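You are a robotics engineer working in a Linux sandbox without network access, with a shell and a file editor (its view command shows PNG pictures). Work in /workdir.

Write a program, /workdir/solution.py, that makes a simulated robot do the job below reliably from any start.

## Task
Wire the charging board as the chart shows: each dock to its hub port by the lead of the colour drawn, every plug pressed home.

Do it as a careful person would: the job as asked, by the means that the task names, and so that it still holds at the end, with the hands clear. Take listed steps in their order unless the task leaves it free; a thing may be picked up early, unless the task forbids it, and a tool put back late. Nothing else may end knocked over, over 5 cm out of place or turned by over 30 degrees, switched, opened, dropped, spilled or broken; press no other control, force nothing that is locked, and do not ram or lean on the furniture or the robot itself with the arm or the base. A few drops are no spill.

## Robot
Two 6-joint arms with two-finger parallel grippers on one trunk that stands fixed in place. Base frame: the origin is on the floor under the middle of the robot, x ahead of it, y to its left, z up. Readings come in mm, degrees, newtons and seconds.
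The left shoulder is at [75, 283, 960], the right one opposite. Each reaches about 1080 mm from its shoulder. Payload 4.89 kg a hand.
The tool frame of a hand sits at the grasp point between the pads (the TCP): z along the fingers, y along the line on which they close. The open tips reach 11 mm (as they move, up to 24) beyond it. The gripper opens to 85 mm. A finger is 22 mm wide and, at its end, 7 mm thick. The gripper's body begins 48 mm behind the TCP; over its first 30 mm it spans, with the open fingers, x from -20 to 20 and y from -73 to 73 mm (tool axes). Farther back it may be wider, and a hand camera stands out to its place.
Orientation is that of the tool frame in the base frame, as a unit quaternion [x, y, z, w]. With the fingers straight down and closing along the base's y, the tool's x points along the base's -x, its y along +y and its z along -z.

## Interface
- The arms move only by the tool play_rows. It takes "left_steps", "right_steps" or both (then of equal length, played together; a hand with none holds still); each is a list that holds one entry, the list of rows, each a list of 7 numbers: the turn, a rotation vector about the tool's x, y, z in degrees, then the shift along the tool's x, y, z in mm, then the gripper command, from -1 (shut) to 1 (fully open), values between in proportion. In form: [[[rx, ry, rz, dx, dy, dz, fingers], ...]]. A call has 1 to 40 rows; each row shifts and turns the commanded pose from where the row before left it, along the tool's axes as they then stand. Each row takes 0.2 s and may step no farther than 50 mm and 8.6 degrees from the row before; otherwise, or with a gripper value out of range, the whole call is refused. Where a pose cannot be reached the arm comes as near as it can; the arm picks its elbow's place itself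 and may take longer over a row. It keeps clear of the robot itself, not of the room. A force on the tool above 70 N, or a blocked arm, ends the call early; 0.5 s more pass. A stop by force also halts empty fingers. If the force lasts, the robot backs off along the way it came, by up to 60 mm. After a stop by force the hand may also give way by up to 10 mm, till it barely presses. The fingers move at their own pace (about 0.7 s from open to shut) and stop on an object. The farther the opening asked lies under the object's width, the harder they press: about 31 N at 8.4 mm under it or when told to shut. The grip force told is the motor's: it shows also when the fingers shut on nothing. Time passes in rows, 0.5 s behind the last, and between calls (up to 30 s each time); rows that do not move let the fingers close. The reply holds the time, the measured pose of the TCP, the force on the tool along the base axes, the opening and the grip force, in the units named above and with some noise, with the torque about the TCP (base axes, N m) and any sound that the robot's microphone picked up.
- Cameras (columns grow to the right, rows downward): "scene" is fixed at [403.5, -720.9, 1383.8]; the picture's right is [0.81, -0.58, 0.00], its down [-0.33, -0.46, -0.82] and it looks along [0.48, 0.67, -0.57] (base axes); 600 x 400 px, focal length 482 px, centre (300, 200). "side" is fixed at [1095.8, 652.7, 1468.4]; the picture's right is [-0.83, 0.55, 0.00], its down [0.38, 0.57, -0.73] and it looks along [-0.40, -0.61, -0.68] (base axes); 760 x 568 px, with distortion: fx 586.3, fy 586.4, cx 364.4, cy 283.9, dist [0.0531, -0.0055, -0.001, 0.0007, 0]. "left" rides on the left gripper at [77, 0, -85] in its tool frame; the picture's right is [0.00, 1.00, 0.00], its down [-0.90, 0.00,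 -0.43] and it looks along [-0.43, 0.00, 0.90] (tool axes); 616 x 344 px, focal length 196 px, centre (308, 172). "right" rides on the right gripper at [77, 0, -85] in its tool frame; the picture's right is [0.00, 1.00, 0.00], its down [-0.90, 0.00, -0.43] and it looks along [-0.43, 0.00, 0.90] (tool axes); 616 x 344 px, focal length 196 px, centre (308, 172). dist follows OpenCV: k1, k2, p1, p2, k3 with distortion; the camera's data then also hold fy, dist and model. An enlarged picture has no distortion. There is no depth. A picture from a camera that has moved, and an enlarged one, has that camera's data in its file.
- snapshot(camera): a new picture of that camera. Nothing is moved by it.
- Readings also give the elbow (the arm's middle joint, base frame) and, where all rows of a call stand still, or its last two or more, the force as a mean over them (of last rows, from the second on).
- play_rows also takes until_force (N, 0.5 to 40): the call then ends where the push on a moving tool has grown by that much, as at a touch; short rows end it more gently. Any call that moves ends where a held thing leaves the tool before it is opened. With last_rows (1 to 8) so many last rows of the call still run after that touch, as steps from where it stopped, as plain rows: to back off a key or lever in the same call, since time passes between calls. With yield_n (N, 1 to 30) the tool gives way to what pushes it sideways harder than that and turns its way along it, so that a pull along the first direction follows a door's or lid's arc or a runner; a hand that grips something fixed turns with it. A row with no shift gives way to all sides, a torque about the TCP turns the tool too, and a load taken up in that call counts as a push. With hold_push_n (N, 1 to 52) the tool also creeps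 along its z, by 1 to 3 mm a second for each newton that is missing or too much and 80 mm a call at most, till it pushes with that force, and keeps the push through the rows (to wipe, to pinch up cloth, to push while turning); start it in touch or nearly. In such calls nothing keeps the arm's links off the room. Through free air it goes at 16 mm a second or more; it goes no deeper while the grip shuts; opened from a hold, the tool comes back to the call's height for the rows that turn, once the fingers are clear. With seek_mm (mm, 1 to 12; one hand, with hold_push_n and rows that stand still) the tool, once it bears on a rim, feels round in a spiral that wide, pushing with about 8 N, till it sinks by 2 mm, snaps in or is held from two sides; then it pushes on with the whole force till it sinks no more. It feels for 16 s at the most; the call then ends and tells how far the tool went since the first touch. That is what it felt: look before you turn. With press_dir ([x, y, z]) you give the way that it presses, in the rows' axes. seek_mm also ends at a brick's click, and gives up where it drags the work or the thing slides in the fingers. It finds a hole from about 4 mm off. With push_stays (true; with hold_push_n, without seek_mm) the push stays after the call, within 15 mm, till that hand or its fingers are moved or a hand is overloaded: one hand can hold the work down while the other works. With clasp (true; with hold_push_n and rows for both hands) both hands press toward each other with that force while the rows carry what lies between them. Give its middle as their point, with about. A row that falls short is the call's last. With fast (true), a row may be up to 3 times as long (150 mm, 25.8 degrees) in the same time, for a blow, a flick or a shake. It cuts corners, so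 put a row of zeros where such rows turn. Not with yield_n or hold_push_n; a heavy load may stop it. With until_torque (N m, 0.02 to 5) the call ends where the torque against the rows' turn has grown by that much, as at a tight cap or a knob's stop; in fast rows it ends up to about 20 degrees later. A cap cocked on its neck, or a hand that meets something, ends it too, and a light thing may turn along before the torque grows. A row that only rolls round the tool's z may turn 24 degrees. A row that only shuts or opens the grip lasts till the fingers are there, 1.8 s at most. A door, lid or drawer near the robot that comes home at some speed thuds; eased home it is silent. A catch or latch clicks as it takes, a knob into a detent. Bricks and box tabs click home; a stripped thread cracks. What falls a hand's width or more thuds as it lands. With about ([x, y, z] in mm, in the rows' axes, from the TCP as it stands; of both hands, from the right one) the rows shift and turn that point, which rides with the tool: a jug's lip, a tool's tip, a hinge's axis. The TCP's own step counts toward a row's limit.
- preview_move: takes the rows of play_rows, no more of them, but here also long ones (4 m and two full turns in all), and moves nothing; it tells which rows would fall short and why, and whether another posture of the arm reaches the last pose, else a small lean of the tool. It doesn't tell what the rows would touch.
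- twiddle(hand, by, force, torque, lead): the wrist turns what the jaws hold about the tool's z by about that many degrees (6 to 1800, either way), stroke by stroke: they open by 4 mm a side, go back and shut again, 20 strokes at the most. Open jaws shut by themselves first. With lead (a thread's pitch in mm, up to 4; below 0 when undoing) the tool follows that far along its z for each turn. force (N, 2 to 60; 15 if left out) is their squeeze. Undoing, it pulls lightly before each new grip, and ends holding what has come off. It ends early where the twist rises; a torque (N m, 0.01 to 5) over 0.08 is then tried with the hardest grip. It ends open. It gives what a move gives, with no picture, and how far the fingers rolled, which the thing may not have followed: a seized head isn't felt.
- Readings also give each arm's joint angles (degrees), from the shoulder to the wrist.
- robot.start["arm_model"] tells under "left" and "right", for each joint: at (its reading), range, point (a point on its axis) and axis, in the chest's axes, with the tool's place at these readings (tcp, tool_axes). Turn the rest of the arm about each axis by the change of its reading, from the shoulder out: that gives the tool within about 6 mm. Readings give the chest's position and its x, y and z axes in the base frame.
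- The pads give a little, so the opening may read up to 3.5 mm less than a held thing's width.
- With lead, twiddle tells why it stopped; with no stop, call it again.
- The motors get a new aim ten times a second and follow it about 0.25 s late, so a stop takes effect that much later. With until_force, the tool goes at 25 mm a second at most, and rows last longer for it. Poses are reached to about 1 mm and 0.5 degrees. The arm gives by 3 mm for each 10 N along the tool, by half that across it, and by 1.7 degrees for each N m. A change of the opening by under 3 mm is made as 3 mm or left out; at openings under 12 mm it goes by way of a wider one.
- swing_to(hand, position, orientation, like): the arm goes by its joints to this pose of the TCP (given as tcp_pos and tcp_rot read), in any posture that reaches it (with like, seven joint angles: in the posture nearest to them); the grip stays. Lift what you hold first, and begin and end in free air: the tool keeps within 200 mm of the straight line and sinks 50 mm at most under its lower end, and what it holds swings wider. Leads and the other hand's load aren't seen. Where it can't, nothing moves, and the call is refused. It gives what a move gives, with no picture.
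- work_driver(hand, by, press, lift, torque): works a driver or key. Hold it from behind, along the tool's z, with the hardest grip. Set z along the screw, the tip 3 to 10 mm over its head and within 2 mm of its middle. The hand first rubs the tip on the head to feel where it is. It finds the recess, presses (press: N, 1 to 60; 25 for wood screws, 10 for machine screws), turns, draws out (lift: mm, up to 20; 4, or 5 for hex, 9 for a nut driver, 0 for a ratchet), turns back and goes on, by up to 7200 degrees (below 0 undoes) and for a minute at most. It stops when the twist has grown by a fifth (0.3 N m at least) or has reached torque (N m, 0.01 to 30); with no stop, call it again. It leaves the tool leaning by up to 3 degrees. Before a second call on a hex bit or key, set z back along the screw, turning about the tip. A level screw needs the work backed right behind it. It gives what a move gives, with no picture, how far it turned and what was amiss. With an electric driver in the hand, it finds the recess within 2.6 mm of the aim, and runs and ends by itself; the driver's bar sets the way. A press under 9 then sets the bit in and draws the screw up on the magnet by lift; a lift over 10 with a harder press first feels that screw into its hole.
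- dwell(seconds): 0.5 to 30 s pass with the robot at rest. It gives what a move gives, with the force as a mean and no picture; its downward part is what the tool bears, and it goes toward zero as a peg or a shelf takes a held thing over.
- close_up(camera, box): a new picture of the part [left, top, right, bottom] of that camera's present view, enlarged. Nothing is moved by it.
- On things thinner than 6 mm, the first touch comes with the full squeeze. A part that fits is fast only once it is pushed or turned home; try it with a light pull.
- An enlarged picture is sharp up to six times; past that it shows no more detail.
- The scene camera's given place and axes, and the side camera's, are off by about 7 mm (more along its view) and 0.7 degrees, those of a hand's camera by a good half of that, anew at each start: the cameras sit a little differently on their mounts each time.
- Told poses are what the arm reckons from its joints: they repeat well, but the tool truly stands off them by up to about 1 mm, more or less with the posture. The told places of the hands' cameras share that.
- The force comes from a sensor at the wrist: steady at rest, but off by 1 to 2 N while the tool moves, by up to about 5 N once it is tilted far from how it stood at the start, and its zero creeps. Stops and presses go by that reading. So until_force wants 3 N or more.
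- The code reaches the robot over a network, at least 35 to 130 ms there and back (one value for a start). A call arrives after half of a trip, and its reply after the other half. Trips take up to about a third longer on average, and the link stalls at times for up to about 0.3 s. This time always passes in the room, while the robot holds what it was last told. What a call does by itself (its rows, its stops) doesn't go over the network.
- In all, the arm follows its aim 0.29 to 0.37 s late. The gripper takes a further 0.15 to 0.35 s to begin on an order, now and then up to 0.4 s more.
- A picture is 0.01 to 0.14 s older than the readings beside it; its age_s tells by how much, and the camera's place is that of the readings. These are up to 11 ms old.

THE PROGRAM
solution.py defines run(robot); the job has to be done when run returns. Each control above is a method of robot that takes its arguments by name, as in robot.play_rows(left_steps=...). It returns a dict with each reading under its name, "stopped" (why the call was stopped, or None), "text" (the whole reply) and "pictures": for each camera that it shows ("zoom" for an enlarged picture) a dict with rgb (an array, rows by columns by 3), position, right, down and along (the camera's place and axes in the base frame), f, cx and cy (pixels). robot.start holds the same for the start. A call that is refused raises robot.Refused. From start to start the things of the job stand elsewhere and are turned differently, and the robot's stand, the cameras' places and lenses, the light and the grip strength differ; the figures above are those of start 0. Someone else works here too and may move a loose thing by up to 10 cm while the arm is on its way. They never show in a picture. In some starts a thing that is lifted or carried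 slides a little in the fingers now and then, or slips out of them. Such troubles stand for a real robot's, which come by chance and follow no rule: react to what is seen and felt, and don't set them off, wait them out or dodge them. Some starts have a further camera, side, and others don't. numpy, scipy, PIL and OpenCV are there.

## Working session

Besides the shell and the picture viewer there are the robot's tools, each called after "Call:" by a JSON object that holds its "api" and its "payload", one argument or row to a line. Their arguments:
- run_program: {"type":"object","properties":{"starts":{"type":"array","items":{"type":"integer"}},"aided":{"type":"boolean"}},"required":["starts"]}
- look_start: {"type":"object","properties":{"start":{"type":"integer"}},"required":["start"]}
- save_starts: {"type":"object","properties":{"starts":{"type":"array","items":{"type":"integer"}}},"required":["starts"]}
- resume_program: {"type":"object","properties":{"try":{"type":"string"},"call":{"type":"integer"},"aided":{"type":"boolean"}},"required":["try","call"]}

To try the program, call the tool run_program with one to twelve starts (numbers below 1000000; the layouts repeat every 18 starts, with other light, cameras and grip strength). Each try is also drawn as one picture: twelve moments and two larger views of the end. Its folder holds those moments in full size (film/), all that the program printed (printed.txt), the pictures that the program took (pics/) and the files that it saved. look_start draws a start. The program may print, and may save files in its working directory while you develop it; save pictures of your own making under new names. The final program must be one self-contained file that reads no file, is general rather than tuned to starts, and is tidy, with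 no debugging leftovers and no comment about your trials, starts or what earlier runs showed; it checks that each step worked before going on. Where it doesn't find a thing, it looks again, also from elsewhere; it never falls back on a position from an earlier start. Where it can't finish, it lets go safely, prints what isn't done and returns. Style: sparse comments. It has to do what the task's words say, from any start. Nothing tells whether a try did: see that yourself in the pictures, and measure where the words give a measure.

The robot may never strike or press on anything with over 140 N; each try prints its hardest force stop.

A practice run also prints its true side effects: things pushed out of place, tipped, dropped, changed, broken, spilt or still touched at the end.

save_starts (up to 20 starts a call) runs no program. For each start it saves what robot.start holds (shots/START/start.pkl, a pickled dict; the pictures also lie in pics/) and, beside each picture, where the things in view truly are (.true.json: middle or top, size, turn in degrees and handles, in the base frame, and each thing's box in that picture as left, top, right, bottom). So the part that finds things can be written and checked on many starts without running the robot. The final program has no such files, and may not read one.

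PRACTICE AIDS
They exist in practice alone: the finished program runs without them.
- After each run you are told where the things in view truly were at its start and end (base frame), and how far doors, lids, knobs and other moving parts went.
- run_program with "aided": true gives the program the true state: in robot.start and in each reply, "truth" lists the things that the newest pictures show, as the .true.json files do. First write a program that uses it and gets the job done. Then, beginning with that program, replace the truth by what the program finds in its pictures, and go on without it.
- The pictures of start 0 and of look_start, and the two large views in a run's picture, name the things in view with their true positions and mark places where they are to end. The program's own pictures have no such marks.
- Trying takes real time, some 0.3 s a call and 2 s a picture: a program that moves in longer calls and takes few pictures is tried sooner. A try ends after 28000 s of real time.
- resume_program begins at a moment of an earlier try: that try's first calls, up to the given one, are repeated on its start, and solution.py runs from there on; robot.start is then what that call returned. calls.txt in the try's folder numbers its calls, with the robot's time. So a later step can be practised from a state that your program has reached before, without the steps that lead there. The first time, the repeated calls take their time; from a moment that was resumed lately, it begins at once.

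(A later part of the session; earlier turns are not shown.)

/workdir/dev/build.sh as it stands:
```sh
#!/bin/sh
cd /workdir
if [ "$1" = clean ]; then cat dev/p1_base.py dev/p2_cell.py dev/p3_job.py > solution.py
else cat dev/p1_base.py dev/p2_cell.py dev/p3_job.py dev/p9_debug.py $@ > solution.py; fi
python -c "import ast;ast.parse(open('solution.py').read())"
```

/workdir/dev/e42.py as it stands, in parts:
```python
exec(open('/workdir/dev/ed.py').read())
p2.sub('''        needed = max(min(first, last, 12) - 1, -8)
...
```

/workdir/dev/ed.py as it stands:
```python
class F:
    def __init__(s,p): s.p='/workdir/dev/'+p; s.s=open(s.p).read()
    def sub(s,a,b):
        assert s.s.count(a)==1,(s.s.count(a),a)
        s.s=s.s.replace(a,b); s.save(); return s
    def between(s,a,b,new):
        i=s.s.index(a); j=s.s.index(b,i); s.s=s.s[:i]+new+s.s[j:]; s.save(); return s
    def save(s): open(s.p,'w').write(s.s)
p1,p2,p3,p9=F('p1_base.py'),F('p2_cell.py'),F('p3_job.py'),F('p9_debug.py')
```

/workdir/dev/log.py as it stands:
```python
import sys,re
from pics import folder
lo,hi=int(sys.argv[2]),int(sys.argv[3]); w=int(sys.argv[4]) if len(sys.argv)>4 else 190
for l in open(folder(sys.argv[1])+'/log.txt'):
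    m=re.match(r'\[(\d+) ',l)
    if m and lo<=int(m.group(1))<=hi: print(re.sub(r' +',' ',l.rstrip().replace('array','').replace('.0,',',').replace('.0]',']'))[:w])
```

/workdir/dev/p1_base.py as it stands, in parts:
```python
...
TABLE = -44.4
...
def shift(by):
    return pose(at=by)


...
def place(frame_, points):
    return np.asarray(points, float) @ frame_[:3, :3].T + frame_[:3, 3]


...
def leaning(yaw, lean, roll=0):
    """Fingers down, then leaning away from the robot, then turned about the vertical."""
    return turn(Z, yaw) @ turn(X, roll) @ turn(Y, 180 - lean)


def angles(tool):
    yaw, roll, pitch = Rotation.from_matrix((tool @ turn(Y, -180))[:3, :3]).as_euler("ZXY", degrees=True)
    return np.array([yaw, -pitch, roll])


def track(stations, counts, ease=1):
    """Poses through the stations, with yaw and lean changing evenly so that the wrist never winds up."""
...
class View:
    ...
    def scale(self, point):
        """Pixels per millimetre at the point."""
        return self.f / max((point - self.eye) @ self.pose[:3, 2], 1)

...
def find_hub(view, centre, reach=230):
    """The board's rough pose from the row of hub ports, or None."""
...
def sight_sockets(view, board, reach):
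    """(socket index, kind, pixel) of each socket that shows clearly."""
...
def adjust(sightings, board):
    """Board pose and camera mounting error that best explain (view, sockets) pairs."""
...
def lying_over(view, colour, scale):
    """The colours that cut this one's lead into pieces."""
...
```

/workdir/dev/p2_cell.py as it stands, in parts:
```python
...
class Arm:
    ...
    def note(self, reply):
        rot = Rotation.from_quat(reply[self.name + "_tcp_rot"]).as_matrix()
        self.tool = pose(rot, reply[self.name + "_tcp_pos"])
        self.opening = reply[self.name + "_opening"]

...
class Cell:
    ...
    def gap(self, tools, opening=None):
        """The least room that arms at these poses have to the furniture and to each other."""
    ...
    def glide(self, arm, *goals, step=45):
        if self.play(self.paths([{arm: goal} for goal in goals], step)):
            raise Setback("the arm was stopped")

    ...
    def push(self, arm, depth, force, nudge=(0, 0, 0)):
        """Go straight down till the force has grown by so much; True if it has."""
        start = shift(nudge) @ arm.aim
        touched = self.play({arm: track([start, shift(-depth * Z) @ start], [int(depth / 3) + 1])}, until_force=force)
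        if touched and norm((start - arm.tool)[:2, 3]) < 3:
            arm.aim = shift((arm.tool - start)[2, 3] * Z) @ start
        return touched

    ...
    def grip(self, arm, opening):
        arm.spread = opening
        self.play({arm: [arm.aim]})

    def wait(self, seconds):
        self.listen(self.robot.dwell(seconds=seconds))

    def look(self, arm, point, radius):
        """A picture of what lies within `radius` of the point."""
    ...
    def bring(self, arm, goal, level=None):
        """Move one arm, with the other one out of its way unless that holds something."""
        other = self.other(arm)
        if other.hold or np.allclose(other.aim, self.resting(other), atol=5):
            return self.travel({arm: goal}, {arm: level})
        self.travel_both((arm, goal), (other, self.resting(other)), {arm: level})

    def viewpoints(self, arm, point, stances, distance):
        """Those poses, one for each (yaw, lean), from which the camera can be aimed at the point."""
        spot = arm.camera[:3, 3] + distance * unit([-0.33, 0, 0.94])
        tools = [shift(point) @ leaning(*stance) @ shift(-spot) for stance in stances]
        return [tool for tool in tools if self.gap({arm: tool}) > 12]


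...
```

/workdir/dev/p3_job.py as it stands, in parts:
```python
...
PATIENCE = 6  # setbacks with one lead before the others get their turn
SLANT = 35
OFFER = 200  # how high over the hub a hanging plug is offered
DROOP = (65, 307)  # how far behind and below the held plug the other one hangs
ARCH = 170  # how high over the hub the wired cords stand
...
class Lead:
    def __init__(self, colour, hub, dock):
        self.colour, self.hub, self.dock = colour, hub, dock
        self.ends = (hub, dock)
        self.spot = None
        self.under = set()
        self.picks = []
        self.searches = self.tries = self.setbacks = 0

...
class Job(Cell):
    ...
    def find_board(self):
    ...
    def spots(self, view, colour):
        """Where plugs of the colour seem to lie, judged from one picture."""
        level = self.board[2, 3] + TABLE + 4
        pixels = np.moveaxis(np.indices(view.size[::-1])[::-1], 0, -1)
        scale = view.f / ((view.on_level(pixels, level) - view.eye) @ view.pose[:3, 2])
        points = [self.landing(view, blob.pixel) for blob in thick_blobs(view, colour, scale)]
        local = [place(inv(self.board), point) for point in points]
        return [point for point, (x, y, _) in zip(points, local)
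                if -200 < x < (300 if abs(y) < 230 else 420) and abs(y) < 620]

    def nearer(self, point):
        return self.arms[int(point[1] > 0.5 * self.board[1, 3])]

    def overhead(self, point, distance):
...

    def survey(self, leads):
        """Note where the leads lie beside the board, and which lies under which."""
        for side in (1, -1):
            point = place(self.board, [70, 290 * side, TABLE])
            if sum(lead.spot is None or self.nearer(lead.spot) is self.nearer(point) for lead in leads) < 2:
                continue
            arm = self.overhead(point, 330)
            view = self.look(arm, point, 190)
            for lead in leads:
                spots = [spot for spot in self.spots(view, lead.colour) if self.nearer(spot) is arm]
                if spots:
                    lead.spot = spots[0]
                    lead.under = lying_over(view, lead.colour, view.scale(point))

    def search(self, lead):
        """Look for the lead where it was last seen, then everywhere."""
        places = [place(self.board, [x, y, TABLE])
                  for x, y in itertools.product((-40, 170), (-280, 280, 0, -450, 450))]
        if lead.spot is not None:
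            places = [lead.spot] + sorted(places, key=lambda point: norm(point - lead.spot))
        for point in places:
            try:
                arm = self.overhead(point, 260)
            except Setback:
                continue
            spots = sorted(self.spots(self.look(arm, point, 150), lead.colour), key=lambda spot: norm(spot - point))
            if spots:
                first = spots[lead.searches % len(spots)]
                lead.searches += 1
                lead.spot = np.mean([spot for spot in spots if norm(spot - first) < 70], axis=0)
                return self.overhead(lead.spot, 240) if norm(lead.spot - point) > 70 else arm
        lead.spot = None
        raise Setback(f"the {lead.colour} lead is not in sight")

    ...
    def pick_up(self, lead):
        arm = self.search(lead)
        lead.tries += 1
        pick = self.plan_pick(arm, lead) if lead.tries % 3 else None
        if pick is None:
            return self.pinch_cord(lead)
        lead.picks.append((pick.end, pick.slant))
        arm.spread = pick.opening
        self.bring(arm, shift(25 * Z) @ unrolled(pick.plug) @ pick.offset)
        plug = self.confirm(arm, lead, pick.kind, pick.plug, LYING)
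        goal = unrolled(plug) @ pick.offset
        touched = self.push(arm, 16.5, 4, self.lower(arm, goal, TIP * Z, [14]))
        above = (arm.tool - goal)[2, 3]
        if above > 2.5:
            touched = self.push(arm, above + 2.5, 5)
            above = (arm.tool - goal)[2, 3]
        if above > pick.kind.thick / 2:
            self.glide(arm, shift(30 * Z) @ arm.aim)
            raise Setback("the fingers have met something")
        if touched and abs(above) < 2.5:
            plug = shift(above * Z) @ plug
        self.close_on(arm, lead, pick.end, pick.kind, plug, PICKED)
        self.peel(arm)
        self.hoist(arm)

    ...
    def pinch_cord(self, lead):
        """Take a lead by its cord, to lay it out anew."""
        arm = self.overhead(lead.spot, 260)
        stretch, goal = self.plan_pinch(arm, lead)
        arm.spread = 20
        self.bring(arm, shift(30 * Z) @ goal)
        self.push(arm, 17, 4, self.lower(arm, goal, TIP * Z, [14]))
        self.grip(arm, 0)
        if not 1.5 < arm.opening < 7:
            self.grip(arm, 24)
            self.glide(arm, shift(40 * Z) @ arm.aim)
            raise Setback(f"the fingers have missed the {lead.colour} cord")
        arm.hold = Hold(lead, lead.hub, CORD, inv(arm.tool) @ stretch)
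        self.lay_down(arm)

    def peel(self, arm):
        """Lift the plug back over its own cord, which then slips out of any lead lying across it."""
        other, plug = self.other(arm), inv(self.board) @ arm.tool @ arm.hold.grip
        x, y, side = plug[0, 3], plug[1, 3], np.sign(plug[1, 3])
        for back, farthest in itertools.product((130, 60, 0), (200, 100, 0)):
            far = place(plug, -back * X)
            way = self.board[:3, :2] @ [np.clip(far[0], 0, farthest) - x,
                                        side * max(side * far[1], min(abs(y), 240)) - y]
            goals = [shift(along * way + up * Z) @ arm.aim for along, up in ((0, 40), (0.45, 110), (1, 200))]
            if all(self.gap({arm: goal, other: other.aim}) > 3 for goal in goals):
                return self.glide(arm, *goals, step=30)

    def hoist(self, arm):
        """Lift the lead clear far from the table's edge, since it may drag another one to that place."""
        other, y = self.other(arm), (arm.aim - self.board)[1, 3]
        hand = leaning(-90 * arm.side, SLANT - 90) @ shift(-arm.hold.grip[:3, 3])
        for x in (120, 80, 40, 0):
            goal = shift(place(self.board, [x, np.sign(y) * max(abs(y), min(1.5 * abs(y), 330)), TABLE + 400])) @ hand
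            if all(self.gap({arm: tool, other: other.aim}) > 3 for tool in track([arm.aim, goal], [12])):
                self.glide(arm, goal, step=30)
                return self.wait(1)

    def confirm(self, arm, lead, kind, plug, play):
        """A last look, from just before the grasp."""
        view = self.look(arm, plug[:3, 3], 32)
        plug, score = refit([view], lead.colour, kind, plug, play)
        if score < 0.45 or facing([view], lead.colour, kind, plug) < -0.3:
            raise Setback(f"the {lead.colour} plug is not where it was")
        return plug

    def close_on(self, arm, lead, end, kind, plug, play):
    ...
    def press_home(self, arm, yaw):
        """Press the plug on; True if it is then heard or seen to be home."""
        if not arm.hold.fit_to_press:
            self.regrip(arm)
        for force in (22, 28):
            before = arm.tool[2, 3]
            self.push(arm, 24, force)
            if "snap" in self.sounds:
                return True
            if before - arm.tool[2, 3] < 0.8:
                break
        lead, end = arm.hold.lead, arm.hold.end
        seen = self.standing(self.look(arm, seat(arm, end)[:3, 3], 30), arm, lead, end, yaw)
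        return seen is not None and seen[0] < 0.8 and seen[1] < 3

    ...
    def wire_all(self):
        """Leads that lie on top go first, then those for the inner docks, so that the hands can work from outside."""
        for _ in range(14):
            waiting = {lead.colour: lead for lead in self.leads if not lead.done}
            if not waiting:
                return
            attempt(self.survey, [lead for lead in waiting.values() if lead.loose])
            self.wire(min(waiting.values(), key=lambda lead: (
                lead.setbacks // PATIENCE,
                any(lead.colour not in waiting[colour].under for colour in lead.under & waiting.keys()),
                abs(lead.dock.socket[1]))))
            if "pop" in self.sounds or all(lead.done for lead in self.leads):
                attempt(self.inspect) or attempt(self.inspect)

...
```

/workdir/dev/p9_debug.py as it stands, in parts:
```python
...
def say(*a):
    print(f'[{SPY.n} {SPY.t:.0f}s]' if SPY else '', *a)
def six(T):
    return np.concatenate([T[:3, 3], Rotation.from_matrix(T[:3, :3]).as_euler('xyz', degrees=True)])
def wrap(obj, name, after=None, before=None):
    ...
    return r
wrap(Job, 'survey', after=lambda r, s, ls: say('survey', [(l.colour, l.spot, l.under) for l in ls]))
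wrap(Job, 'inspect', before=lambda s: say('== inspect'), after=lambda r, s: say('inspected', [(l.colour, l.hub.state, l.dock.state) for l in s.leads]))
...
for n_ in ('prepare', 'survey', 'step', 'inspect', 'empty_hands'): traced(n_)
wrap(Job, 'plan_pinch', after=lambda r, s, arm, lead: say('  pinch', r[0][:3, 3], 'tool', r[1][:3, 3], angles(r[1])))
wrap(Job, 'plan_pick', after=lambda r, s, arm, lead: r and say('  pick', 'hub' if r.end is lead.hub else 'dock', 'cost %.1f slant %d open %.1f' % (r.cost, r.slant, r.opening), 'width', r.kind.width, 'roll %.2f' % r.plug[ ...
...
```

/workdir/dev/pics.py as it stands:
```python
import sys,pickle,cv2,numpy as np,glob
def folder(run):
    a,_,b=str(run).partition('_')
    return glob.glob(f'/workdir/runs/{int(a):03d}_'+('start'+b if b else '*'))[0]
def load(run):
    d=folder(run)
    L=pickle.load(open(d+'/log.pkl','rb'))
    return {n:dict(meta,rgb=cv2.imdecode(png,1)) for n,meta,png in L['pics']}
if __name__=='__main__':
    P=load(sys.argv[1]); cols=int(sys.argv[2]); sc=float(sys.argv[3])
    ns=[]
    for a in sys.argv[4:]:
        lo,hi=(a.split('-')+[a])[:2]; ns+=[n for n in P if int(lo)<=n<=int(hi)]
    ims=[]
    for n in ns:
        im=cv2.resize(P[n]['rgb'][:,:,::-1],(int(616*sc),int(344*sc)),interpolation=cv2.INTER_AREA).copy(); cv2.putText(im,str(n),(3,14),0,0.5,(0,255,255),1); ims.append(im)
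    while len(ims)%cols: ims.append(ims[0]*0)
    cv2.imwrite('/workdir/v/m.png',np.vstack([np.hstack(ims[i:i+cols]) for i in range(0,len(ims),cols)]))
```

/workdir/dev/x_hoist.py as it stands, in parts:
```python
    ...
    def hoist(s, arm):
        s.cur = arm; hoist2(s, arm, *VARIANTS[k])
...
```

```bash
cd /workdir && cat > dev/e60.py <<'EOF'
exec(open('/workdir/dev/ed.py').read())
p3.between('    def peel(self, arm):', '    def confirm(', '''    def hoist(self, arm):
        """Lift the plug tip first, so that its cord rises steeply and slips out of any lead lying across it."""
        other, plug = self.other(arm), inv(self.board) @ arm.tool @ arm.hold.grip
        (x, y, z), behind = plug[:3, 3], place(plug, -60 * X)
        outs = (np.clip(abs(behind[1]), 340, 440), 340, 440) if abs(y) > BESIDE else (abs(y),)
        for pitches, ahead, out, yaw in itertools.product(((55, 55), (0, 55), (0, 0)), (120, 70, 20), outs,
                                                          (90, 100, 110, 75)):
            top = np.array([ahead, np.sign(y) * out, TABLE + 420])
            middle = [0.5 * x + 0.3 * behind[0] + 0.2 * ahead, (y + top[1]) / 2, z + 150]
            way = [shift(30 * Z) @ arm.aim]
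            for at, pitch in zip((middle, top), pitches):
                hand = leaning(-yaw * arm.side, arm.hold.slant - 90 - pitch) @ shift(-arm.hold.grip[:3, 3])
                way.append(shift(place(self.board, at)) @ hand)
            if all(self.gap({arm: tool, other: other.aim}) > 3 for tool in track(way, [10, 8])):
                self.glide(arm, *way, step=24)
                return self.wait(1)

''')
p3.sub('''        self.peel(arm)
        self.hoist(arm)''', '''        self.hoist(arm)''')
p3.sub('''SLANT = 35
''', '''SLANT = 35
BESIDE = 210  # how far to the side the board ends
''')
# wider search
p3.sub('''        places = [place(self.board, [x, y, TABLE])
                  for x, y in itertools.product((-40, 170), (-280, 280, 0, -450, 450))]
''', '''        places = [place(self.board, [x, y, TABLE])
                  for y, x in itertools.product((0, 280, -280, 460, -460, 640, -640, 800, -800), (-40, 170))]
''')
p3.sub("and abs(y) < 620]", "and abs(y) < 950]")
# survey
p3.between('    def survey(self, leads):', '    def search(', '''    def survey(self, leads):
        """Note where the leads lie beside the board, which lies under which, and which has strayed."""
        missing = set(leads)
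        for side in (1, -1):
            point = place(self.board, [70, 320 * side, TABLE])
            arm = self.nearer(point)
            if all(lead.spot is not None and self.nearer(lead.spot) is not arm for lead in missing):
                continue
            arm.spread = 15
            view = self.look(self.overhead(point, 350), point, 200)
            for lead in leads:
                spots = [spot for spot in self.spots(view, lead.colour) if self.nearer(spot) is arm]
                if spots:
                    lead.spot, lead.under = spots[0], lying_over(view, lead.colour, view.scale(point))
                    if all(abs(place(inv(self.board), spot)[1]) > BESIDE - 40 for spot in spots):
                        missing.discard(lead)
        for lead in leads:
            lead.strayed = lead in missing

''')
p3.sub('''        self.under = set()
''', '''        self.under = set()
        self.strayed = False
''')
p3.sub('''                any(lead.colour not in waiting[colour].under for colour in lead.under & waiting.keys()),
''', '''                any(lead.colour not in waiting[colour].under for colour in lead.under & waiting.keys()),
                not lead.strayed,
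''')
# press
p3.sub('''        for force in (22, 28):
            before = arm.tool[2, 3]
            self.push(arm, 24, force)
            if "snap" in self.sounds:
                return True
            if before - arm.tool[2, 3] < 0.8:
                break
''', '''        self.push(arm, 24, 22)
        for force in (24, 28):
            before = arm.tool[2, 3]
            self.push(arm, 24, force)
            if before - arm.tool[2, 3] < 0.4:
                break
        if "snap" in self.sounds:
            return True
''')
p3.sub('''"""Press the plug on; True if it is then heard or seen to be home."""''', '''"""Press the plug on till it sinks no more; True if it is heard or seen to be home."""''')
p3.sub("if not 1.5 < arm.opening < 7:", "if not 0.9 < arm.opening < 8:")
p9.sub("wrap(Job, 'plan_pinch',", "wrap(Job, 'hoist', after=lambda r, s, arm: say('  hoisted', place(inv(s.board) @ arm.tool, arm.hold.grip[:3, 3]), angles(arm.tool)))\nwrap(Cell, 'grip', after=lambda r, s, arm, o: o == 0 and say('  shut', arm.opening))\nwrap(Job, 'plan_pinch',")
p9.sub("[(l.colour, l.spot, l.under) for l in ls]", "[(l.colour, l.spot, l.under, l.strayed) for l in ls]")
EOF
python dev/e60.py && dev/build.sh && cat dev/t61.py && python dev/t61.py 38_248 "[(2,4,6,8),(10,12,14,16),(20,22,24,26),(28,30,32,34)]"; python dev/log.py 38_248 0 40 200
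```

```text
exec(open('/workdir/dev/h.py').read())
import json
from PIL import Image
run=sys.argv[1]; P=load(run)
def start(name):
    d=json.load(open(folder(run)+f'/pics/000_{name}.json')); d['rgb']=np.array(Image.open(folder(run)+f'/pics/000_{name}.png').convert('RGB')); return d
b0=None
for name in('right','left'):
    b=find_hub(View(start(name)),np.array([665,0,785.])); print(name,b is not None and six(b))
    if b0 is None: b0=b
for ns in eval(sys.argv[2]):
    board,views,sightings,fix=b0,[],[],np.eye(4)
    for n in ns:
        views.append(View(P[n],fix))
        if not sightings:
            rough=find_hub(views[-1],board[:3,3],80); print(n,'rough',rough is not None and six(rough))
            if rough is None: continue
            board=rough
        for reach in (12,4):
            seen=[(v,sight_sockets(v,board,reach)) for v in views]
            if sum(len(f) for _,f in seen)>=4:
                sightings=seen; board,fix,error=adjust(sightings,board)
                print(n,reach,[[i for i,_,_ in f] for _,f in seen],six(board),six(fix),round(error,2))
            else: print(n,reach,'few',[[i for i,_,_ in f] for _,f in seen])
right [618.5  91.5 785.    0.    0.    0. ]
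left [615.5  93.  785.    0.    0.    0. ]
2 rough [620.   91.5 785.    0.    0.    0. ]
2 12 [[0, 1, 2, 3, 4, 5, 6, 7, 8, 9]] [614.07  91.32 786.07   0.     0.     0.19] [-0.    0.   -0.    0.76  0.06  0.1 ] 0.03
2 4 [[0, 1, 2, 3, 4, 5, 6, 7, 8, 9]] [614.05  91.33 786.06   0.     0.     0.19] [0.   0.   0.   0.76 0.06 0.11] 0.03
4 12 [[0, 1, 2, 3, 4, 5, 6, 7, 8, 9], [0, 1, 2, 3, 4, 5, 6, 7, 8, 9]] [612.42  91.43 784.76   0.     0.     0.38] [ 0.   -1.88 -0.56  0.76  0.19 -0.05] 0.12
4 4 [[0, 1, 2, 3, 4, 5, 6, 7, 8, 9], [0, 1, 2, 3, 4, 5, 6, 7, 8, 9]] [612.42  91.42 784.76   0.     0.     0.38] [-0.   -1.88 -0.56  0.76  0.19 -0.05] 0.12
6 12 [[0, 1, 2, 3, 4, 5, 6, 7, 8, 9], [0, 1, 2, 3, 4, 5, 6, 7, 8, 9], [0, 1, 2, 3, 4, 6, 7, 8]] [613.47  88.96 785.44   0.     0.     0.16] [-2.09  0.26 -0.89  0.98  0.04  0.08] 0.15
6 4 [[0, 1, 2, 3, 4, 5, 6, 7, 8, 9], [0, 1, 2, 3, 4, 5, 6, 7, 8, 9], [0, 1, 2, 3, 4, 6, 7, 8]] [613.47  88.96 785.44   0.     0.     0.16] [-2.09  0.27 -0.89  0.99  0.04  0.08] 0.15
8 12 [[0, 1, 2, 3, 4, 5, 6, 7, 8, 9], [0, 1, 2, 3, 4, 5, 6, 7, 8, 9], [0, 1, 2, 3, 4, 6, 7, 8], [0, 1, 2, 3, 4, 5, 6, 7, 8, 9]] [614.42  88.88 783.68   0.     0.     0.96] [-2.64 -2.56  1.01  0.24  0.45 -0.67] 0.38
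8 4 [[0, 1, 2, 3, 4, 5, 6, 7], [0, 1, 2, 3, 4, 5, 6, 7, 8, 9], [0, 1, 2, 3, 4, 6, 7, 8], [0, 1, 2, 3, 4, 5, 6, 7, 8, 9]] [614.4   88.76 783.24   0.     0.     1.31] [-2.98 -3.6   1.13 -0.    0.59 -1.04] 0.33
10 rough [614.  90. 785.   0.   0.   0.]
10 12 [[0, 1, 2, 3, 4, 5, 6, 7, 8, 9]] [612.96  90.39 785.53   0.     0.     0.58] [ 0.   -0.   -0.   -0.11  0.1   0.18] 0.01
10 4 [[0, 1, 2, 3, 4, 5, 6, 7, 8, 9]] [612.96  90.4  785.54   0.     0.     0.57] [ 0.   -0.   -0.   -0.11  0.1   0.18] 0.01
12 12 [[0, 1, 2, 3, 4, 5, 6, 7, 8, 9], [0, 1, 2, 3, 4, 5, 6, 7, 8, 9]] [613.13  88.83 783.8    0.     0.    -0.1 ] [-0.   -1.2   1.28 -0.09 -0.46  0.51] 0.03
12 4 [[0, 1, 2, 3, 4, 5, 6, 7, 8, 9], [0, 1, 2, 3, 4, 5, 6, 7, 8, 9]] [613.12  88.84 783.8    0.     0.    -0.1 ] [ 0.   -1.21  1.28 -0.09 -0.46  0.51] 0.03
14 12 [[0, 1, 2, 3, 4, 5, 6, 7, 8, 9], [0, 1, 2, 3, 4, 5, 6, 7, 8, 9], [0, 1, 2, 3, 4, 6, 7, 8]] [613.28  89.   783.89   0.     0.    -0.07] [ 0.07 -1.02  1.24 -0.09 -0.43  0.49] 0.05
14 4 [[0, 1, 2, 3, 4, 5, 6, 7, 8, 9], [0, 1, 2, 3, 4, 5, 6, 7, 8, 9], [0, 1, 2, 3, 4, 6, 7, 8]] [613.28  89.   783.89   0.     0.    -0.06] [ 0.06 -1.02  1.24 -0.09 -0.43  0.49] 0.04
16 12 [[0, 1, 2, 3, 4, 5, 6, 7, 8, 9], [0, 1, 2, 3, 4, 5, 6, 7, 8, 9], [0, 1, 2, 3, 4, 6, 7, 8], [0, 1, 2, 3, 4, 5, 6, 7, 8, 9]] [613.14  89.07 784.02   0.     0.    -0.01] [ 0.13 -1.36  1.02 -0.16 -0.4   0.43] 0.07
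16 4 [[0, 1, 2, 3, 4, 5, 6, 7, 8, 9], [0, 1, 2, 3, 4, 5, 6, 7, 8, 9], [0, 1, 2, 3, 4, 6, 7, 8], [0, 1, 2, 3, 4, 5, 6, 7, 8, 9]] [613.14  89.07 784.02   0.     0.    -0.01] [ 0.13 -1.37  1.02 -0.16 -0.4   0.43] 0.07
20 rough [620.   91.5 785.    0.    0.    0. ]
20 12 [[0, 1, 2, 3, 4, 5, 6, 7, 8, 9]] [614.    91.48 785.91   0.     0.     0.21] [0.   0.   0.   0.79 0.06 0.1 ] 0.03
20 4 [[0, 1, 2, 3, 4, 5, 6, 7, 8, 9]] [613.98  91.49 785.91   0.     0.     0.2 ] [ 0.   -0.   -0.    0.79  0.06  0.11] 0.03
22 12 [[0, 1, 2, 3, 4, 5, 6, 7, 8, 9], [0, 1, 2, 3, 4, 5, 6, 7, 8, 9]] [612.08  91.46 784.12   0.     0.     0.34] [-0.01 -2.54 -0.45  0.78  0.16 -0.02] 0.16
22 4 [[0, 1, 2, 3, 4, 5, 6, 7, 8, 9], [0, 1, 2, 3, 4, 5, 6, 7, 8, 9]] [612.07  91.47 784.12   0.     0.     0.34] [ 0.   -2.54 -0.46  0.78  0.16 -0.01] 0.17
24 12 [[0, 1, 2, 3, 4, 5, 6, 7, 8, 9], [0, 1, 2, 3, 4, 5, 6, 7, 8, 9], [0, 1, 2, 3, 4, 6, 7, 8]] [613.57  89.37 785.11   0.     0.     0.11] [-1.61  0.17 -0.83  1.02 -0.02  0.12] 0.13
24 4 [[0, 1, 2, 3, 4, 5, 6, 7, 8, 9], [0, 1, 2, 3, 4, 5, 6, 7, 8, 9], [0, 1, 2, 3, 4, 6, 7, 8]] [613.57  89.37 785.11   0.     0.     0.11] [-1.61  0.18 -0.83  1.02 -0.02  0.12] 0.13
26 12 [[0, 1, 2, 3, 4, 5, 6, 7, 8, 9], [0, 1, 2, 3, 4, 5, 6, 7, 8, 9], [0, 1, 2, 3, 4, 6, 7, 8], [0, 1, 2, 3, 4, 5, 6, 7, 8, 9]] [614.32  89.17 783.78   0.     0.     0.78] [-2.14 -2.33  0.79  0.36  0.32 -0.49] 0.29
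26 4 [[0, 1, 2, 3, 4, 5, 6, 7, 8], [0, 1, 2, 3, 4, 5, 6, 7, 8, 9], [0, 1, 2, 3, 4, 6, 7, 8], [0, 1, 2, 3, 4, 5, 6, 7, 8, 9]] [614.28  89.09 783.51   0.     0.     1.03] [-2.37 -2.94  0.96  0.22  0.41 -0.74] 0.3
28 rough [618.5  91.5 785.    0.    0.    0. ]
28 12 [[0, 1, 2, 3, 4, 5, 6, 7, 8, 9]] [614.21  91.4  785.17   0.     0.     0.17] [-0.   -0.   -0.    0.81  0.06  0.11] 0.02
28 4 [[0, 1, 2, 3, 4, 5, 6, 7, 8, 9]] [614.2   91.4  785.17   0.     0.     0.18] [-0.   -0.    0.    0.81  0.06  0.11] 0.02
30 12 [[0, 1, 2, 3, 4, 5, 6, 7, 8, 9], [0, 1, 2, 3, 4, 5, 6, 7, 8, 9]] [613.75  91.34 784.71   0.     0.     0.26] [ 0.01 -0.66  0.07  0.8   0.13  0.03] 0.12
30 4 [[0, 1, 2, 3, 4, 5, 6, 7, 8, 9], [0, 1, 2, 3, 4, 5, 6, 7, 8, 9]] [613.76  91.34 784.71   0.     0.     0.26] [-0.01 -0.65  0.07  0.8   0.13  0.03] 0.13
32 12 [[0, 1, 2, 3, 4, 5, 6, 7, 8, 9], [0, 1, 2, 3, 4, 5, 6, 7, 8, 9], [0, 1, 2, 3, 4, 6, 7, 8]] [613.96  89.45 784.89   0.     0.     0.03] [-1.28  0.44 -0.38  0.99 -0.09  0.16] 0.13
32 4 [[0, 1, 2, 3, 4, 5, 6, 7, 8, 9], [0, 1, 2, 3, 4, 5, 6, 7, 8, 9], [0, 1, 2, 3, 4, 6, 7, 8]] [613.96  89.45 784.89   0.     0.     0.03] [-1.29  0.44 -0.38  0.99 -0.08  0.15] 0.13
34 12 [[0, 1, 2, 3, 4, 5, 6, 7, 8, 9], [0, 1, 2, 3, 4, 5, 6, 7, 8, 9], [0, 1, 2, 3, 4, 6, 7, 8], [0, 1, 2, 3, 4, 5, 6, 7, 8, 9]] [614.61  89.16 783.99   0.     0.     0.54] [-1.95 -1.37  0.89  0.5   0.21 -0.28] 0.29
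34 4 [[0, 1, 2, 3, 4, 5, 6, 7, 8, 9], [0, 1, 2, 3, 4, 5, 6, 7, 8, 9], [0, 1, 2, 3, 4, 6, 7, 8], [0, 1, 2, 3, 4, 6, 7, 8, 9]] [614.57  89.21 784.21   0.     0.     0.42] [-1.64 -0.    0.72  0.81  0.12 -0.17] 0.24
[8 20s] !! setback the sockets don't show clearly
[16 41s] calib left [613.14 89.07 784.02 0. 0. -0.01] [ 0.13 -1.37 1.02 -0.16 -0.4 0.43] [0.99 1.02 0.99]
[26 64s] !! setback the sockets don't show clearly
[34 83s] calib right [614.57 89.21 784.21 0. 0. 0.42] [-1.64 -0. 0.72 0.81 0.12 -0.17] [1.01 1. 0.97]
[38 92s] survey [('red', ([ 544.29, -205.53, 743.81]), set()), ('orange', ([731.3 , 405.23, 743.81]), set()), ('green', ([478.19, 383.96, 743.81]), {'purple'}), ('blue', ([ 766.16, -176.48, 743.81]), 
[38 92s] == pick_up blue
```

```bash
cd /workdir && cat dev/h.py; ls runs | tail -20; ls runs/038_start248 | head -20; head -60 runs/038_start248/calls.txt | cut -c1-200
```

```text
import sys,pickle,time
sys.path.insert(0,'/workdir/dev')
from pics import load,folder
exec(open('/workdir/dev/p1_base.py').read()+open('/workdir/dev/p2_cell.py').read()+open('/workdir/dev/p3_job.py').read())
np.set_printoptions(precision=2,suppress=True,linewidth=150)
def six(T): return np.concatenate([T[:3, 3], Rotation.from_matrix(T[:3, :3]).as_euler('xyz', degrees=True)])
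def draw(v,plug,kind,r=30,out=400):
    c=v.project(plug[:3,3]); k=out/(2*r*v.scale(plug[:3,3]))
    M=np.array([[k,0,out/2-k*c[0]],[0,k,out/2-k*c[1]]])
    im=cv2.warpAffine((v.rgb*255).astype(np.uint8),M,(out,out),flags=cv2.INTER_CUBIC)
    pts,_=outline(v,plug,kind)
    for p in v.project(pts): cv2.circle(im,tuple(int(x) for x in np.round(M@[*p,1])),1,(255,255,0),-1)
    return im[:,:,::-1]
def fixes(run):
    import glob,re
    t=open(folder(run)+'/log.txt').read(); F={};B={}
    for m in re.finditer(r'calib (\w+) \[(.*?)\] \[(.*?)\]',t):
        for D,g in((B,2),(F,3)):
            x=np.array(m.group(g).split(),float); D[m.group(1)]=pose(Rotation.from_euler('xyz',x[3:],degrees=True).as_matrix(),x[:3])
    return F,B
def logged(run):
    import glob
    L=pickle.load(open(folder(run)+'/log.pkl','rb')); P=load(run)
    for f in L['fits']:
        vs=[]
        for (n,T),g in zip(f['views'],f.get('gains',[1,1])):
            v=View(P[n],np.eye(4),g); v.pose=T; v.n=n; vs.append(v)
        f['views']=vs; f['kind']=Kind(*f['kind'])
    return L['fits']
def draw2(v,plug,kind,tool=None,r=26,out=260,text=''):
    c=v.project(plug[:3,3]); k=out/(2*r*v.scale(plug[:3,3]))
    M=np.array([[k,0,out/2-k*c[0]],[0,k,out/2-k*c[1]]])
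    im=cv2.warpAffine((v.rgb**0.7*255).astype(np.uint8),M,(out,out),flags=cv2.INTER_CUBIC)
    pts,_=outline(v,plug,kind)
    keep=clear_of_fingers(pts,v.eye,tool,kind.width) if tool is not None and len(pts) else np.ones(len(pts),bool)
    for p,g in zip(v.project(pts),keep): cv2.circle(im,tuple(int(x) for x in np.round(M@[*p,1])),1 if g else 0,(255,255,0) if g else (0,255,255),-1)
    cv2.putText(im,text,(2,12),0,0.42,(255,255,255),1)
    return im[:,:,::-1]
def sheet(ims,cols,name='/workdir/v/m.png'):
    ims=list(ims)
    while len(ims)%cols: ims.append(ims[0]*0)
    cv2.imwrite(name,np.vstack([np.hstack(ims[i:i+cols]) for i in range(0,len(ims),cols)]))
def state(run,call):
    src=open('/workdir/dev/p9_debug.py').read()
    exec(src[src.index('def load_state'):src.index("for n_ in ('step', 'inspect')")],globals())
    L=pickle.load(open(folder(run)+'/log.pkl','rb'))
    return load_state(None,pickle.loads(L['states'][call]))
038_start249
038_start260
038_start263
038_start265
038_start266
038_start278
038_start284
038_start302
039_start116
039_start242
039_start245
039_start247
039_start248
039_start260
039_start263
039_start265
039_start266
039_start278
039_start284
039_start302
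calls.txt
film
film.png
log.pkl
log.txt
pics
printed.txt
solution.py
1 5.2 s play_rows
2 5.3 s close_up
3 8.9 s play_rows
4 9.1 s close_up
5 13.7 s play_rows
6 13.8 s close_up
7 20.4 s play_rows
8 20.5 s close_up
9 25.5 s play_rows
10 25.6 s close_up
11 29.2 s play_rows
12 29.3 s close_up
13 33.9 s play_rows
14 34.0 s close_up
15 40.6 s play_rows
16 40.7 s close_up
17 45.0 s play_rows
18 45.1 s close_up
19 49.0 s play_rows
20 49.2 s close_up
21 52.8 s play_rows
22 52.9 s close_up
23 57.5 s play_rows
24 57.6 s close_up
25 64.1 s play_rows
26 64.2 s close_up
27 68.5 s play_rows
28 68.6 s close_up
29 72.1 s play_rows
30 72.2 s close_up
31 76.8 s play_rows
32 76.9 s close_up
33 83.4 s play_rows
34 83.5 s close_up
35 88.0 s play_rows
36 88.1 s close_up
37 91.6 s play_rows
38 91.7 s close_up
39 93.2 s play_rows
40 93.3 s close_up
41 93.5 s close_up
42 97.5 s play_rows
43 97.6 s close_up
44 103.7 s play_rows
45 103.8 s close_up
46 104.8 s play_rows
47 106.7 s play_rows
48 108.3 s play_rows
49 108.4 s close_up
50 111.2 s play_rows
51 113.7 s play_rows
52 115.3 s dwell
53 119.9 s play_rows
54 128.5 s dwell
55 128.6 s close_up
56 131.0 s play_rows
57 131.1 s close_up
58 134.0 s play_rows
59 135.3 s play_rows
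60 135.4 s close_up
```

```bash
cd /workdir && cat > dev/t62.py <<'EOF'
exec(open('/workdir/dev/h.py').read())
import glob,re
for d in sorted(glob.glob('/workdir/runs/038_start*')):
    L=pickle.load(open(d+'/log.pkl','rb'))
    ages=[(n,m.get('age_s')) for n,m,_ in L['pics'][:9]]
    t=open(d+'/log.txt').read()
    print(d[-8:],ages, [l[l.index('calib'):][:120] for l in t.split('\n') if 'calib' in l][:0])
print(L['pics'][0][1].keys())
EOF
python dev/t62.py; cat runs/038_start248/pics/002_*.json | head -40; ls runs/038_start248/pics | head
```

```text
start242 [(2, 0.088), (4, 0.096), (6, 0.115), (8, 0.109), (10, 0.093), (12, 0.094), (14, 0.099), (16, 0.098), (18, 0.115)] []
start245 [(2, 0.047), (4, 0.03), (6, 0.019), (8, 0.048), (10, 0.049), (12, 0.049), (14, 0.032), (16, 0.042), (18, 0.038)] []
start247 [(2, 0.087), (4, 0.111), (6, 0.108), (8, 0.109), (10, 0.111), (12, 0.104), (14, 0.085), (16, 0.092), (18, 0.095)] []
start248 [(2, 0.123), (4, 0.097), (6, 0.124), (8, 0.121), (10, 0.115), (12, 0.117), (14, 0.11), (16, 0.101), (18, 0.091)] []
start249 [(2, 0.039), (4, 0.022), (6, 0.024), (8, 0.041), (10, 0.018), (12, 0.025), (14, 0.042), (16, 0.044), (18, 0.028)] []
start260 [(2, 0.043), (4, 0.044), (6, 0.021), (8, 0.045), (10, 0.03), (12, 0.041), (14, 0.026), (16, 0.037), (18, 0.035)] []
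start263 [(2, 0.039), (4, 0.05), (6, 0.038), (8, 0.028), (10, 0.02), (12, 0.038), (14, 0.046), (16, 0.04), (18, 0.021)] []
start265 [(2, 0.041), (4, 0.028), (6, 0.042), (8, 0.025), (10, 0.035), (12, 0.047), (14, 0.021), (16, 0.038), (18, 0.051)] []
start266 [(2, 0.038), (4, 0.051), (6, 0.037), (8, 0.05), (10, 0.049), (12, 0.028), (14, 0.021), (16, 0.029), (18, 0.048)] []
start278 [(2, 0.036), (4, 0.039), (6, 0.025), (8, 0.023), (10, 0.023), (12, 0.027), (14, 0.034), (16, 0.027), (18, 0.021)] []
start284 [(2, 0.107), (4, 0.114), (6, 0.109), (8, 0.107), (10, 0.097), (12, 0.096), (14, 0.119), (16, 0.12), (18, 0.116)] []
start302 [(2, 0.039), (4, 0.042), (6, 0.031), (8, 0.046), (10, 0.044), (12, 0.021), (14, 0.02), (16, 0.029), (18, 0.032)] []
dict_keys(['position', 'right', 'down', 'along', 'f', 'cx', 'cy', 'age_s'])
000_left.json
000_left.png
000_right.json
000_right.png
000_scene.json
000_scene.png
000_side.json
000_side.png
003_zoom.json
003_zoom.pngcat: 'runs/038_start248/pics/002_*.json': No such file or directory
```

```bash
cd /workdir && cat > dev/x_settle.py <<'EOF'


def _run(robot):
    job = Job(robot)
    job.board = job.find_board()
    for arm in job.arms:
        board = job.board; A = []; B = []
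        for yaw, lean in ((0, 35), (0, -5), (-80 * arm.side, -40), (60 * arm.side, 25)):
            middle = place(board, [45, -25 * arm.side, 0])
            for tool in job.viewpoints(arm, middle, [(yaw, lean), (yaw / 2, lean)], 240)[:1]:
                job.bring(arm, tool)
                t0 = arm.tool
                a = job.look(arm, middle, 135)
                r = robot.dwell(seconds=1); arm.note(r)
                b = job.look(arm, middle, 135)
                say('STOP', arm.name, 'tool', six(inv(t0) @ arm.tool), 'cam', six(inv(a.told) @ b.told))
                A.append(a); B.append(b)
        for name, views in (('first', A), ('later', B)):
            board = find_hub(views[0], job.board[:3, 3], 80)
            for k in range(1, 5):
                for reach in (12, 4):
                    if k > 1 and reach == 12: views[k - 1].pose = views[k - 1].told @ fix
                    seen = [(v, sight_sockets(v, board, reach)) for v in views[:k]]
                    board, fix, error = adjust(seen, board)
            say('STOP', name, six(board), six(fix), round(error, 3))
EOF
dev/build.sh dev/x_settle.py
```

```text
(no output)
```

Call:
{"api": "run_program", "payload": {
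  "starts": [248,245,284]
}}

```text
start 248: the program ran to its end; ended at 62 s after 33 calls; force stops 0; side effects: none; picture: runs/040_start248/film.png
truly, at the start (base frame, mm): red lead middle [516.0, -296.0, 742.0]; red plug middle [544.0, -203.0, 744.0], turned -29.0 degrees; red plug middle [581.0, -223.0, 744.0], turned -29.0 degrees; green lead middle [466.0, 479.0, 743.0]; green plug middle [480.0, 383.0, 745.0], turned -161.0 degrees; green plug middle [512.0, 392.0, 745.0], turned -163.0 degrees; blue lead middle [820.0, -256.0, 742.0]; blue plug middle [765.0, -176.0, 744.0], turned 22.0 degrees; blue plug middle [804.0, -160.0, 744.0], turned 22.0 degrees; orange lead middle [699.0, 497.0, 742.0]; orange plug middle [733.0, 405.0, 744.0], turned -147.0 degrees; orange plug middle [768.0, 428.0, 745.0], turned -147.0 degrees; purple lead middle [493.0, 419.0, 743.0]; purple plug middle [534.0, 332.0, 744.0], turned -148.0 degrees; purple plug middle [567.0, 355.0, 744.0], turned -143.0 degrees
truly, at the end (base frame, mm): red lead middle [516.0, -296.0, 742.0]; red plug middle [544.0, -203.0, 744.0], turned -29.0 degrees; red plug middle [581.0, -223.0, 744.0], turned -29.0 degrees; green lead middle [466.0, 479.0, 743.0]; green plug middle [480.0, 383.0, 745.0], turned -161.0 degrees; green plug middle [512.0, 392.0, 745.0], turned -163.0 degrees; blue lead middle [820.0, -256.0, 742.0]; blue plug middle [765.0, -176.0, 744.0], turned 22.0 degrees; blue plug middle [804.0, -160.0, 744.0], turned 22.0 degrees; orange lead middle [699.0, 497.0, 742.0]; orange plug middle [733.0, 405.0, 744.0], turned -147.0 degrees; orange plug middle [768.0, 428.0, 745.0], turned -147.0 degrees; purple lead middle [493.0, 419.0, 743.0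]; purple plug middle [534.0, 332.0, 744.0], turned -148.0 degrees; purple plug middle [567.0, 355.0, 744.0], turned -143.0 degrees
[4 7s] STOP right tool [-0.    0.    0.   -0.11  0.    0.03] cam [ 0.    0.   -0.    0.01  0.01  0.01]
[8 12s] STOP right tool [-0.    0.    0.    0.   -0.11 -0.  ] cam [ 0.   -0.09 -0.03 -0.06  0.01 -0.  ]
[12 18s] STOP right tool [ 0.18 -0.02 -0.37 -0.1  -0.11  0.06] cam [-0.08 -0.24 -0.45 -0.04  0.03  0.  ]
[16 25s] STOP right tool [ 0.07 -0.27 -0.03  0.11  0.08  0.03] cam [ 0.17  0.17 -0.27  0.03 -0.02  0.01]
[16 25s] STOP first [614.43  88.73 783.6    0.     0.     1.09] [-2.52 -3.05  0.96  0.14  0.44 -0.8 ] 0.387
[16 25s] STOP later [614.35  88.97 784.34   0.     0.     0.53] [-2.02 -2.05  0.42  0.37  0.21 -0.24] 0.315
[20 37s] STOP left tool [ 0.19  0.2  -0.25 -0.    0.   -0.  ] cam [ 0.2   0.12 -0.19  0.04  0.    0.  ]
[24 42s] STOP left tool [ 0.22  0.1  -0.18  0.   -0.11  0.  ] cam [-0.1  -0.15 -0.16 -0.05  0.   -0.  ]
[28 48s] STOP left tool [-0.06  0.    0.08  0.1  -0.11 -0.06] cam [-0.02 -0.1   0.02 -0.06 -0.02  0.  ]
[32 55s] STOP left tool [-0.04 -0.17 -0.31  0.    0.   -0.  ] cam [ 0.    0.08 -0.06  0.02  0.01 -0.02]
[32 55s] STOP first [612.93  88.97 784.04   0.     0.     0.05] [-0.17 -1.65  0.97 -0.17 -0.34  0.39] 0.117
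[32 55s] STOP later [613.09  88.86 784.04   0.     0.     0.05] [-0.21 -1.61  1.02 -0.2  -0.36  0.4 ] 0.053
[33 55s] END pics 17 cpu 16

start 245: the program ran to its end; ended at 62 s after 33 calls; force stops 0; side effects: none; picture: runs/040_start245/film.png
truly, at the start (base frame, mm): red lead middle [647.0, -482.0, 742.0]; red plug middle [596.0, -399.0, 744.0], turned 19.0 degrees; red plug middle [636.0, -385.0, 744.0], turned 19.0 degrees; green lead middle [657.0, 276.0, 743.0]; green plug middle [620.0, 186.0, 744.0], turned 170.0 degrees; green plug middle [661.0, 177.0, 745.0], turned 172.0 degrees; blue lead middle [779.0, -461.0, 742.0]; blue plug middle [784.0, -364.0, 744.0], turned -16.0 degrees; blue plug middle [825.0, -376.0, 744.0], turned -16.0 degrees; orange lead middle [953.0, 151.0, 742.0]; orange plug middle [935.0, 55.0, 744.0], turned -178.0 degrees; orange plug middle [977.0, 56.0, 745.0], turned -178.0 degrees; purple lead middle [711.0, 302.0, 743.0]; purple plug middle [728.0, 210.0, 744.0], turned -157.0 degrees; purple plug middle [767.0, 220.0, 744.0], turned -156.0 degrees
truly, at the end (base frame, mm): red lead middle [647.0, -482.0, 742.0]; red plug middle [596.0, -399.0, 744.0], turned 19.0 degrees; red plug middle [636.0, -385.0, 744.0], turned 19.0 degrees; green lead middle [657.0, 276.0, 743.0]; green plug middle [620.0, 186.0, 744.0], turned 170.0 degrees; green plug middle [661.0, 177.0, 745.0], turned 172.0 degrees; blue lead middle [779.0, -461.0, 742.0]; blue plug middle [784.0, -364.0, 744.0], turned -16.0 degrees; blue plug middle [825.0, -376.0, 744.0], turned -16.0 degrees; orange lead middle [953.0, 151.0, 742.0]; orange plug middle [935.0, 55.0, 744.0], turned -178.0 degrees; orange plug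 middle [977.0, 56.0, 745.0], turned -178.0 degrees; purple lead middle [711.0, 302.0, 743.0]; purple plug middle [728.0, 210.0, 744.0], turned -157.0 degrees; purple plug middle [767.0, 220.0, 744.0], turned -156.0 degrees
[4 7s] STOP right tool [ 0.  -0.1 -0.   0.   0.  -0. ] cam [-0.1   0.17 -0.1   0.   -0.    0.01]
[8 12s] STOP right tool [ 0.11  0.   -0.09 -0.    0.   -0.  ] cam [ 0.1  -0.12 -0.26 -0.06  0.    0.  ]
[12 18s] STOP right tool [-0.19 -0.12  0.1   0.08 -0.07  0.03] cam [-0.18 -0.13  0.03 -0.06  0.03  0.01]
[16 25s] STOP right tool [ 0.13  0.09  0.16  0.02 -0.01  0.1 ] cam [ 0.36  0.17 -0.11  0.03 -0.03  0.01]
[16 25s] STOP first [ 714.25 -110.82  784.46    0.      0.     -0.16] [ 0.38 -3.64 -1.72  0.14 -0.07 -0.2 ] 0.066
[16 25s] STOP later [ 714.17 -110.72  784.46    0.      0.     -0.21] [ 0.47 -3.74 -1.72  0.14 -0.09 -0.16] 0.076
[20 38s] STOP left tool [-0.45  0.   -0.3   0.    0.    0.  ] cam [ 0.1   0.48 -0.16  0.   -0.01 -0.01]
[24 42s] STOP left tool [-0.24  0.2   0.48  0.   -0.11 -0.  ] cam [-0.1  -0.   -0.   -0.07  0.    0.01]
[28 48s] STOP left tool [-0.25 -0.13  0.57  0.    0.   -0.  ] cam [ 0.04 -0.2   0.47 -0.05  0.   -0.02]
[32 56s] STOP left tool [ 0.04  0.05 -0.13  0.    0.   -0.  ] cam [-0.14  0.18 -0.1   0.03  0.02 -0.  ]
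[32 56s] STOP first [ 712.96 -109.06  783.07    0.      0.      0.06] [ 4.39  4.5   3.96 -0.06 -0.18 -0.46] 0.051
[32 56s] STOP later [ 712.94 -109.19  783.05    0.      0.      0.1 ] [ 4.25  4.37  4.02 -0.07 -0.16 -0.49] 0.102
[33 56s] END pics 17 cpu 17

start 284: the program ran to its end; ended at 61 s after 33 calls; force stops 0; side effects: none; picture: runs/040_start284/film.png
truly, at the start (base frame, mm): red lead middle [516.0, -296.0, 742.0]; red plug middle [544.0, -203.0, 744.0], turned -29.0 degrees; red plug middle [581.0, -223.0, 744.0], turned -29.0 degrees; green lead middle [466.0, 479.0, 743.0]; green plug middle [480.0, 383.0, 745.0], turned -161.0 degrees; green plug middle [512.0, 392.0, 745.0], turned -163.0 degrees; blue lead middle [820.0, -256.0, 742.0]; blue plug middle [765.0, -176.0, 744.0], turned 22.0 degrees; blue plug middle [804.0, -160.0, 744.0], turned 22.0 degrees; orange lead middle [699.0, 497.0, 742.0]; orange plug middle [733.0, 405.0, 744.0], turned -147.0 degrees; orange plug middle [768.0, 428.0, 745.0], turned -147.0 degrees; purple lead middle [493.0, 419.0, 743.0]; purple plug middle [534.0, 332.0, 744.0], turned -148.0 degrees; purple plug middle [567.0, 355.0, 744.0], turned -143.0 degrees
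truly, at the end (base frame, mm): red lead middle [516.0, -296.0, 742.0]; red plug middle [544.0, -203.0, 744.0], turned -29.0 degrees; red plug middle [581.0, -223.0, 744.0], turned -29.0 degrees; green lead middle [466.0, 479.0, 743.0]; green plug middle [480.0, 383.0, 745.0], turned -161.0 degrees; green plug middle [512.0, 392.0, 745.0], turned -163.0 degrees; blue lead middle [820.0, -256.0, 742.0]; blue plug middle [765.0, -176.0, 744.0], turned 22.0 degrees; blue plug middle [804.0, -160.0, 744.0], turned 22.0 degrees; orange lead middle [699.0, 497.0, 742.0]; orange plug middle [733.0, 405.0, 744.0], turned -147.0 degrees; orange plug middle [768.0, 428.0, 745.0], turned -147.0 degrees; purple lead middle [493.0, 419.0, 743.0]; purple plug middle [534.0, 332.0, 744.0], turned -148.0 degrees; purple plug middle [567.0, 355.0, 744.0], turned -143.0 degrees
[4 7s] STOP right tool [-0.25 -0.   -0.19 -0.07 -0.    0.14] cam [-0.1   0.4  -0.11  0.01  0.01  0.02]
[8 11s] STOP right tool [ 0.02 -0.   -0.2  -0.    0.    0.  ] cam [-0.   -0.12 -0.26 -0.08  0.01 -0.  ]
[12 17s] STOP right tool [ 0.14 -0.1  -0.14 -0.    0.    0.  ] cam [-0.18 -0.23 -0.35 -0.05  0.03  0.01]
[16 25s] STOP right tool [ 0.08 -0.17  0.41  0.13  0.07  0.13] cam [ 0.17  0.01 -0.14  0.02 -0.04  0.02]
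[16 25s] STOP first [613.83  89.18 783.89   0.     0.    -0.1 ] [ 0.61 -3.9   1.95 -0.33  0.3  -0.03] 0.147
[16 25s] STOP later [613.53  89.29 784.52   0.     0.    -0.2 ] [ 0.72 -3.5   1.61 -0.25  0.26  0.07] 0.073
[20 37s] STOP left tool [0.03 0.1  0.22 0.03 0.03 0.11] cam [-0.    0.05  0.09  0.03 -0.   -0.  ]
[24 42s] STOP left tool [ 0.21  0.1  -0.08  0.   -0.11 -0.  ] cam [ 0.   -0.25 -0.2  -0.08  0.    0.  ]
[28 47s] STOP left tool [ 0.12 -0.1  -0.16  0.1  -0.11 -0.06] cam [ 0.06 -0.28 -0.24 -0.08 -0.05 -0.  ]
[32 55s] STOP left tool [-0.2   0.66  0.2  -0.09 -0.09 -0.14] cam [ 0.26  0.33 -0.08  0.02  0.03  0.  ]
[32 55s] STOP first [615.41  89.49 783.39   0.     0.    -0.06] [ 5.13 -2.72 10.6   0.14 -0.23 -0.41] 0.074
[32 55s] STOP later [615.16  89.52 783.87   0.     0.    -0.1 ] [ 5.25 -2.66 10.39  0.13 -0.24 -0.39] 0.074
[33 55s] END pics 17 cpu 17
```

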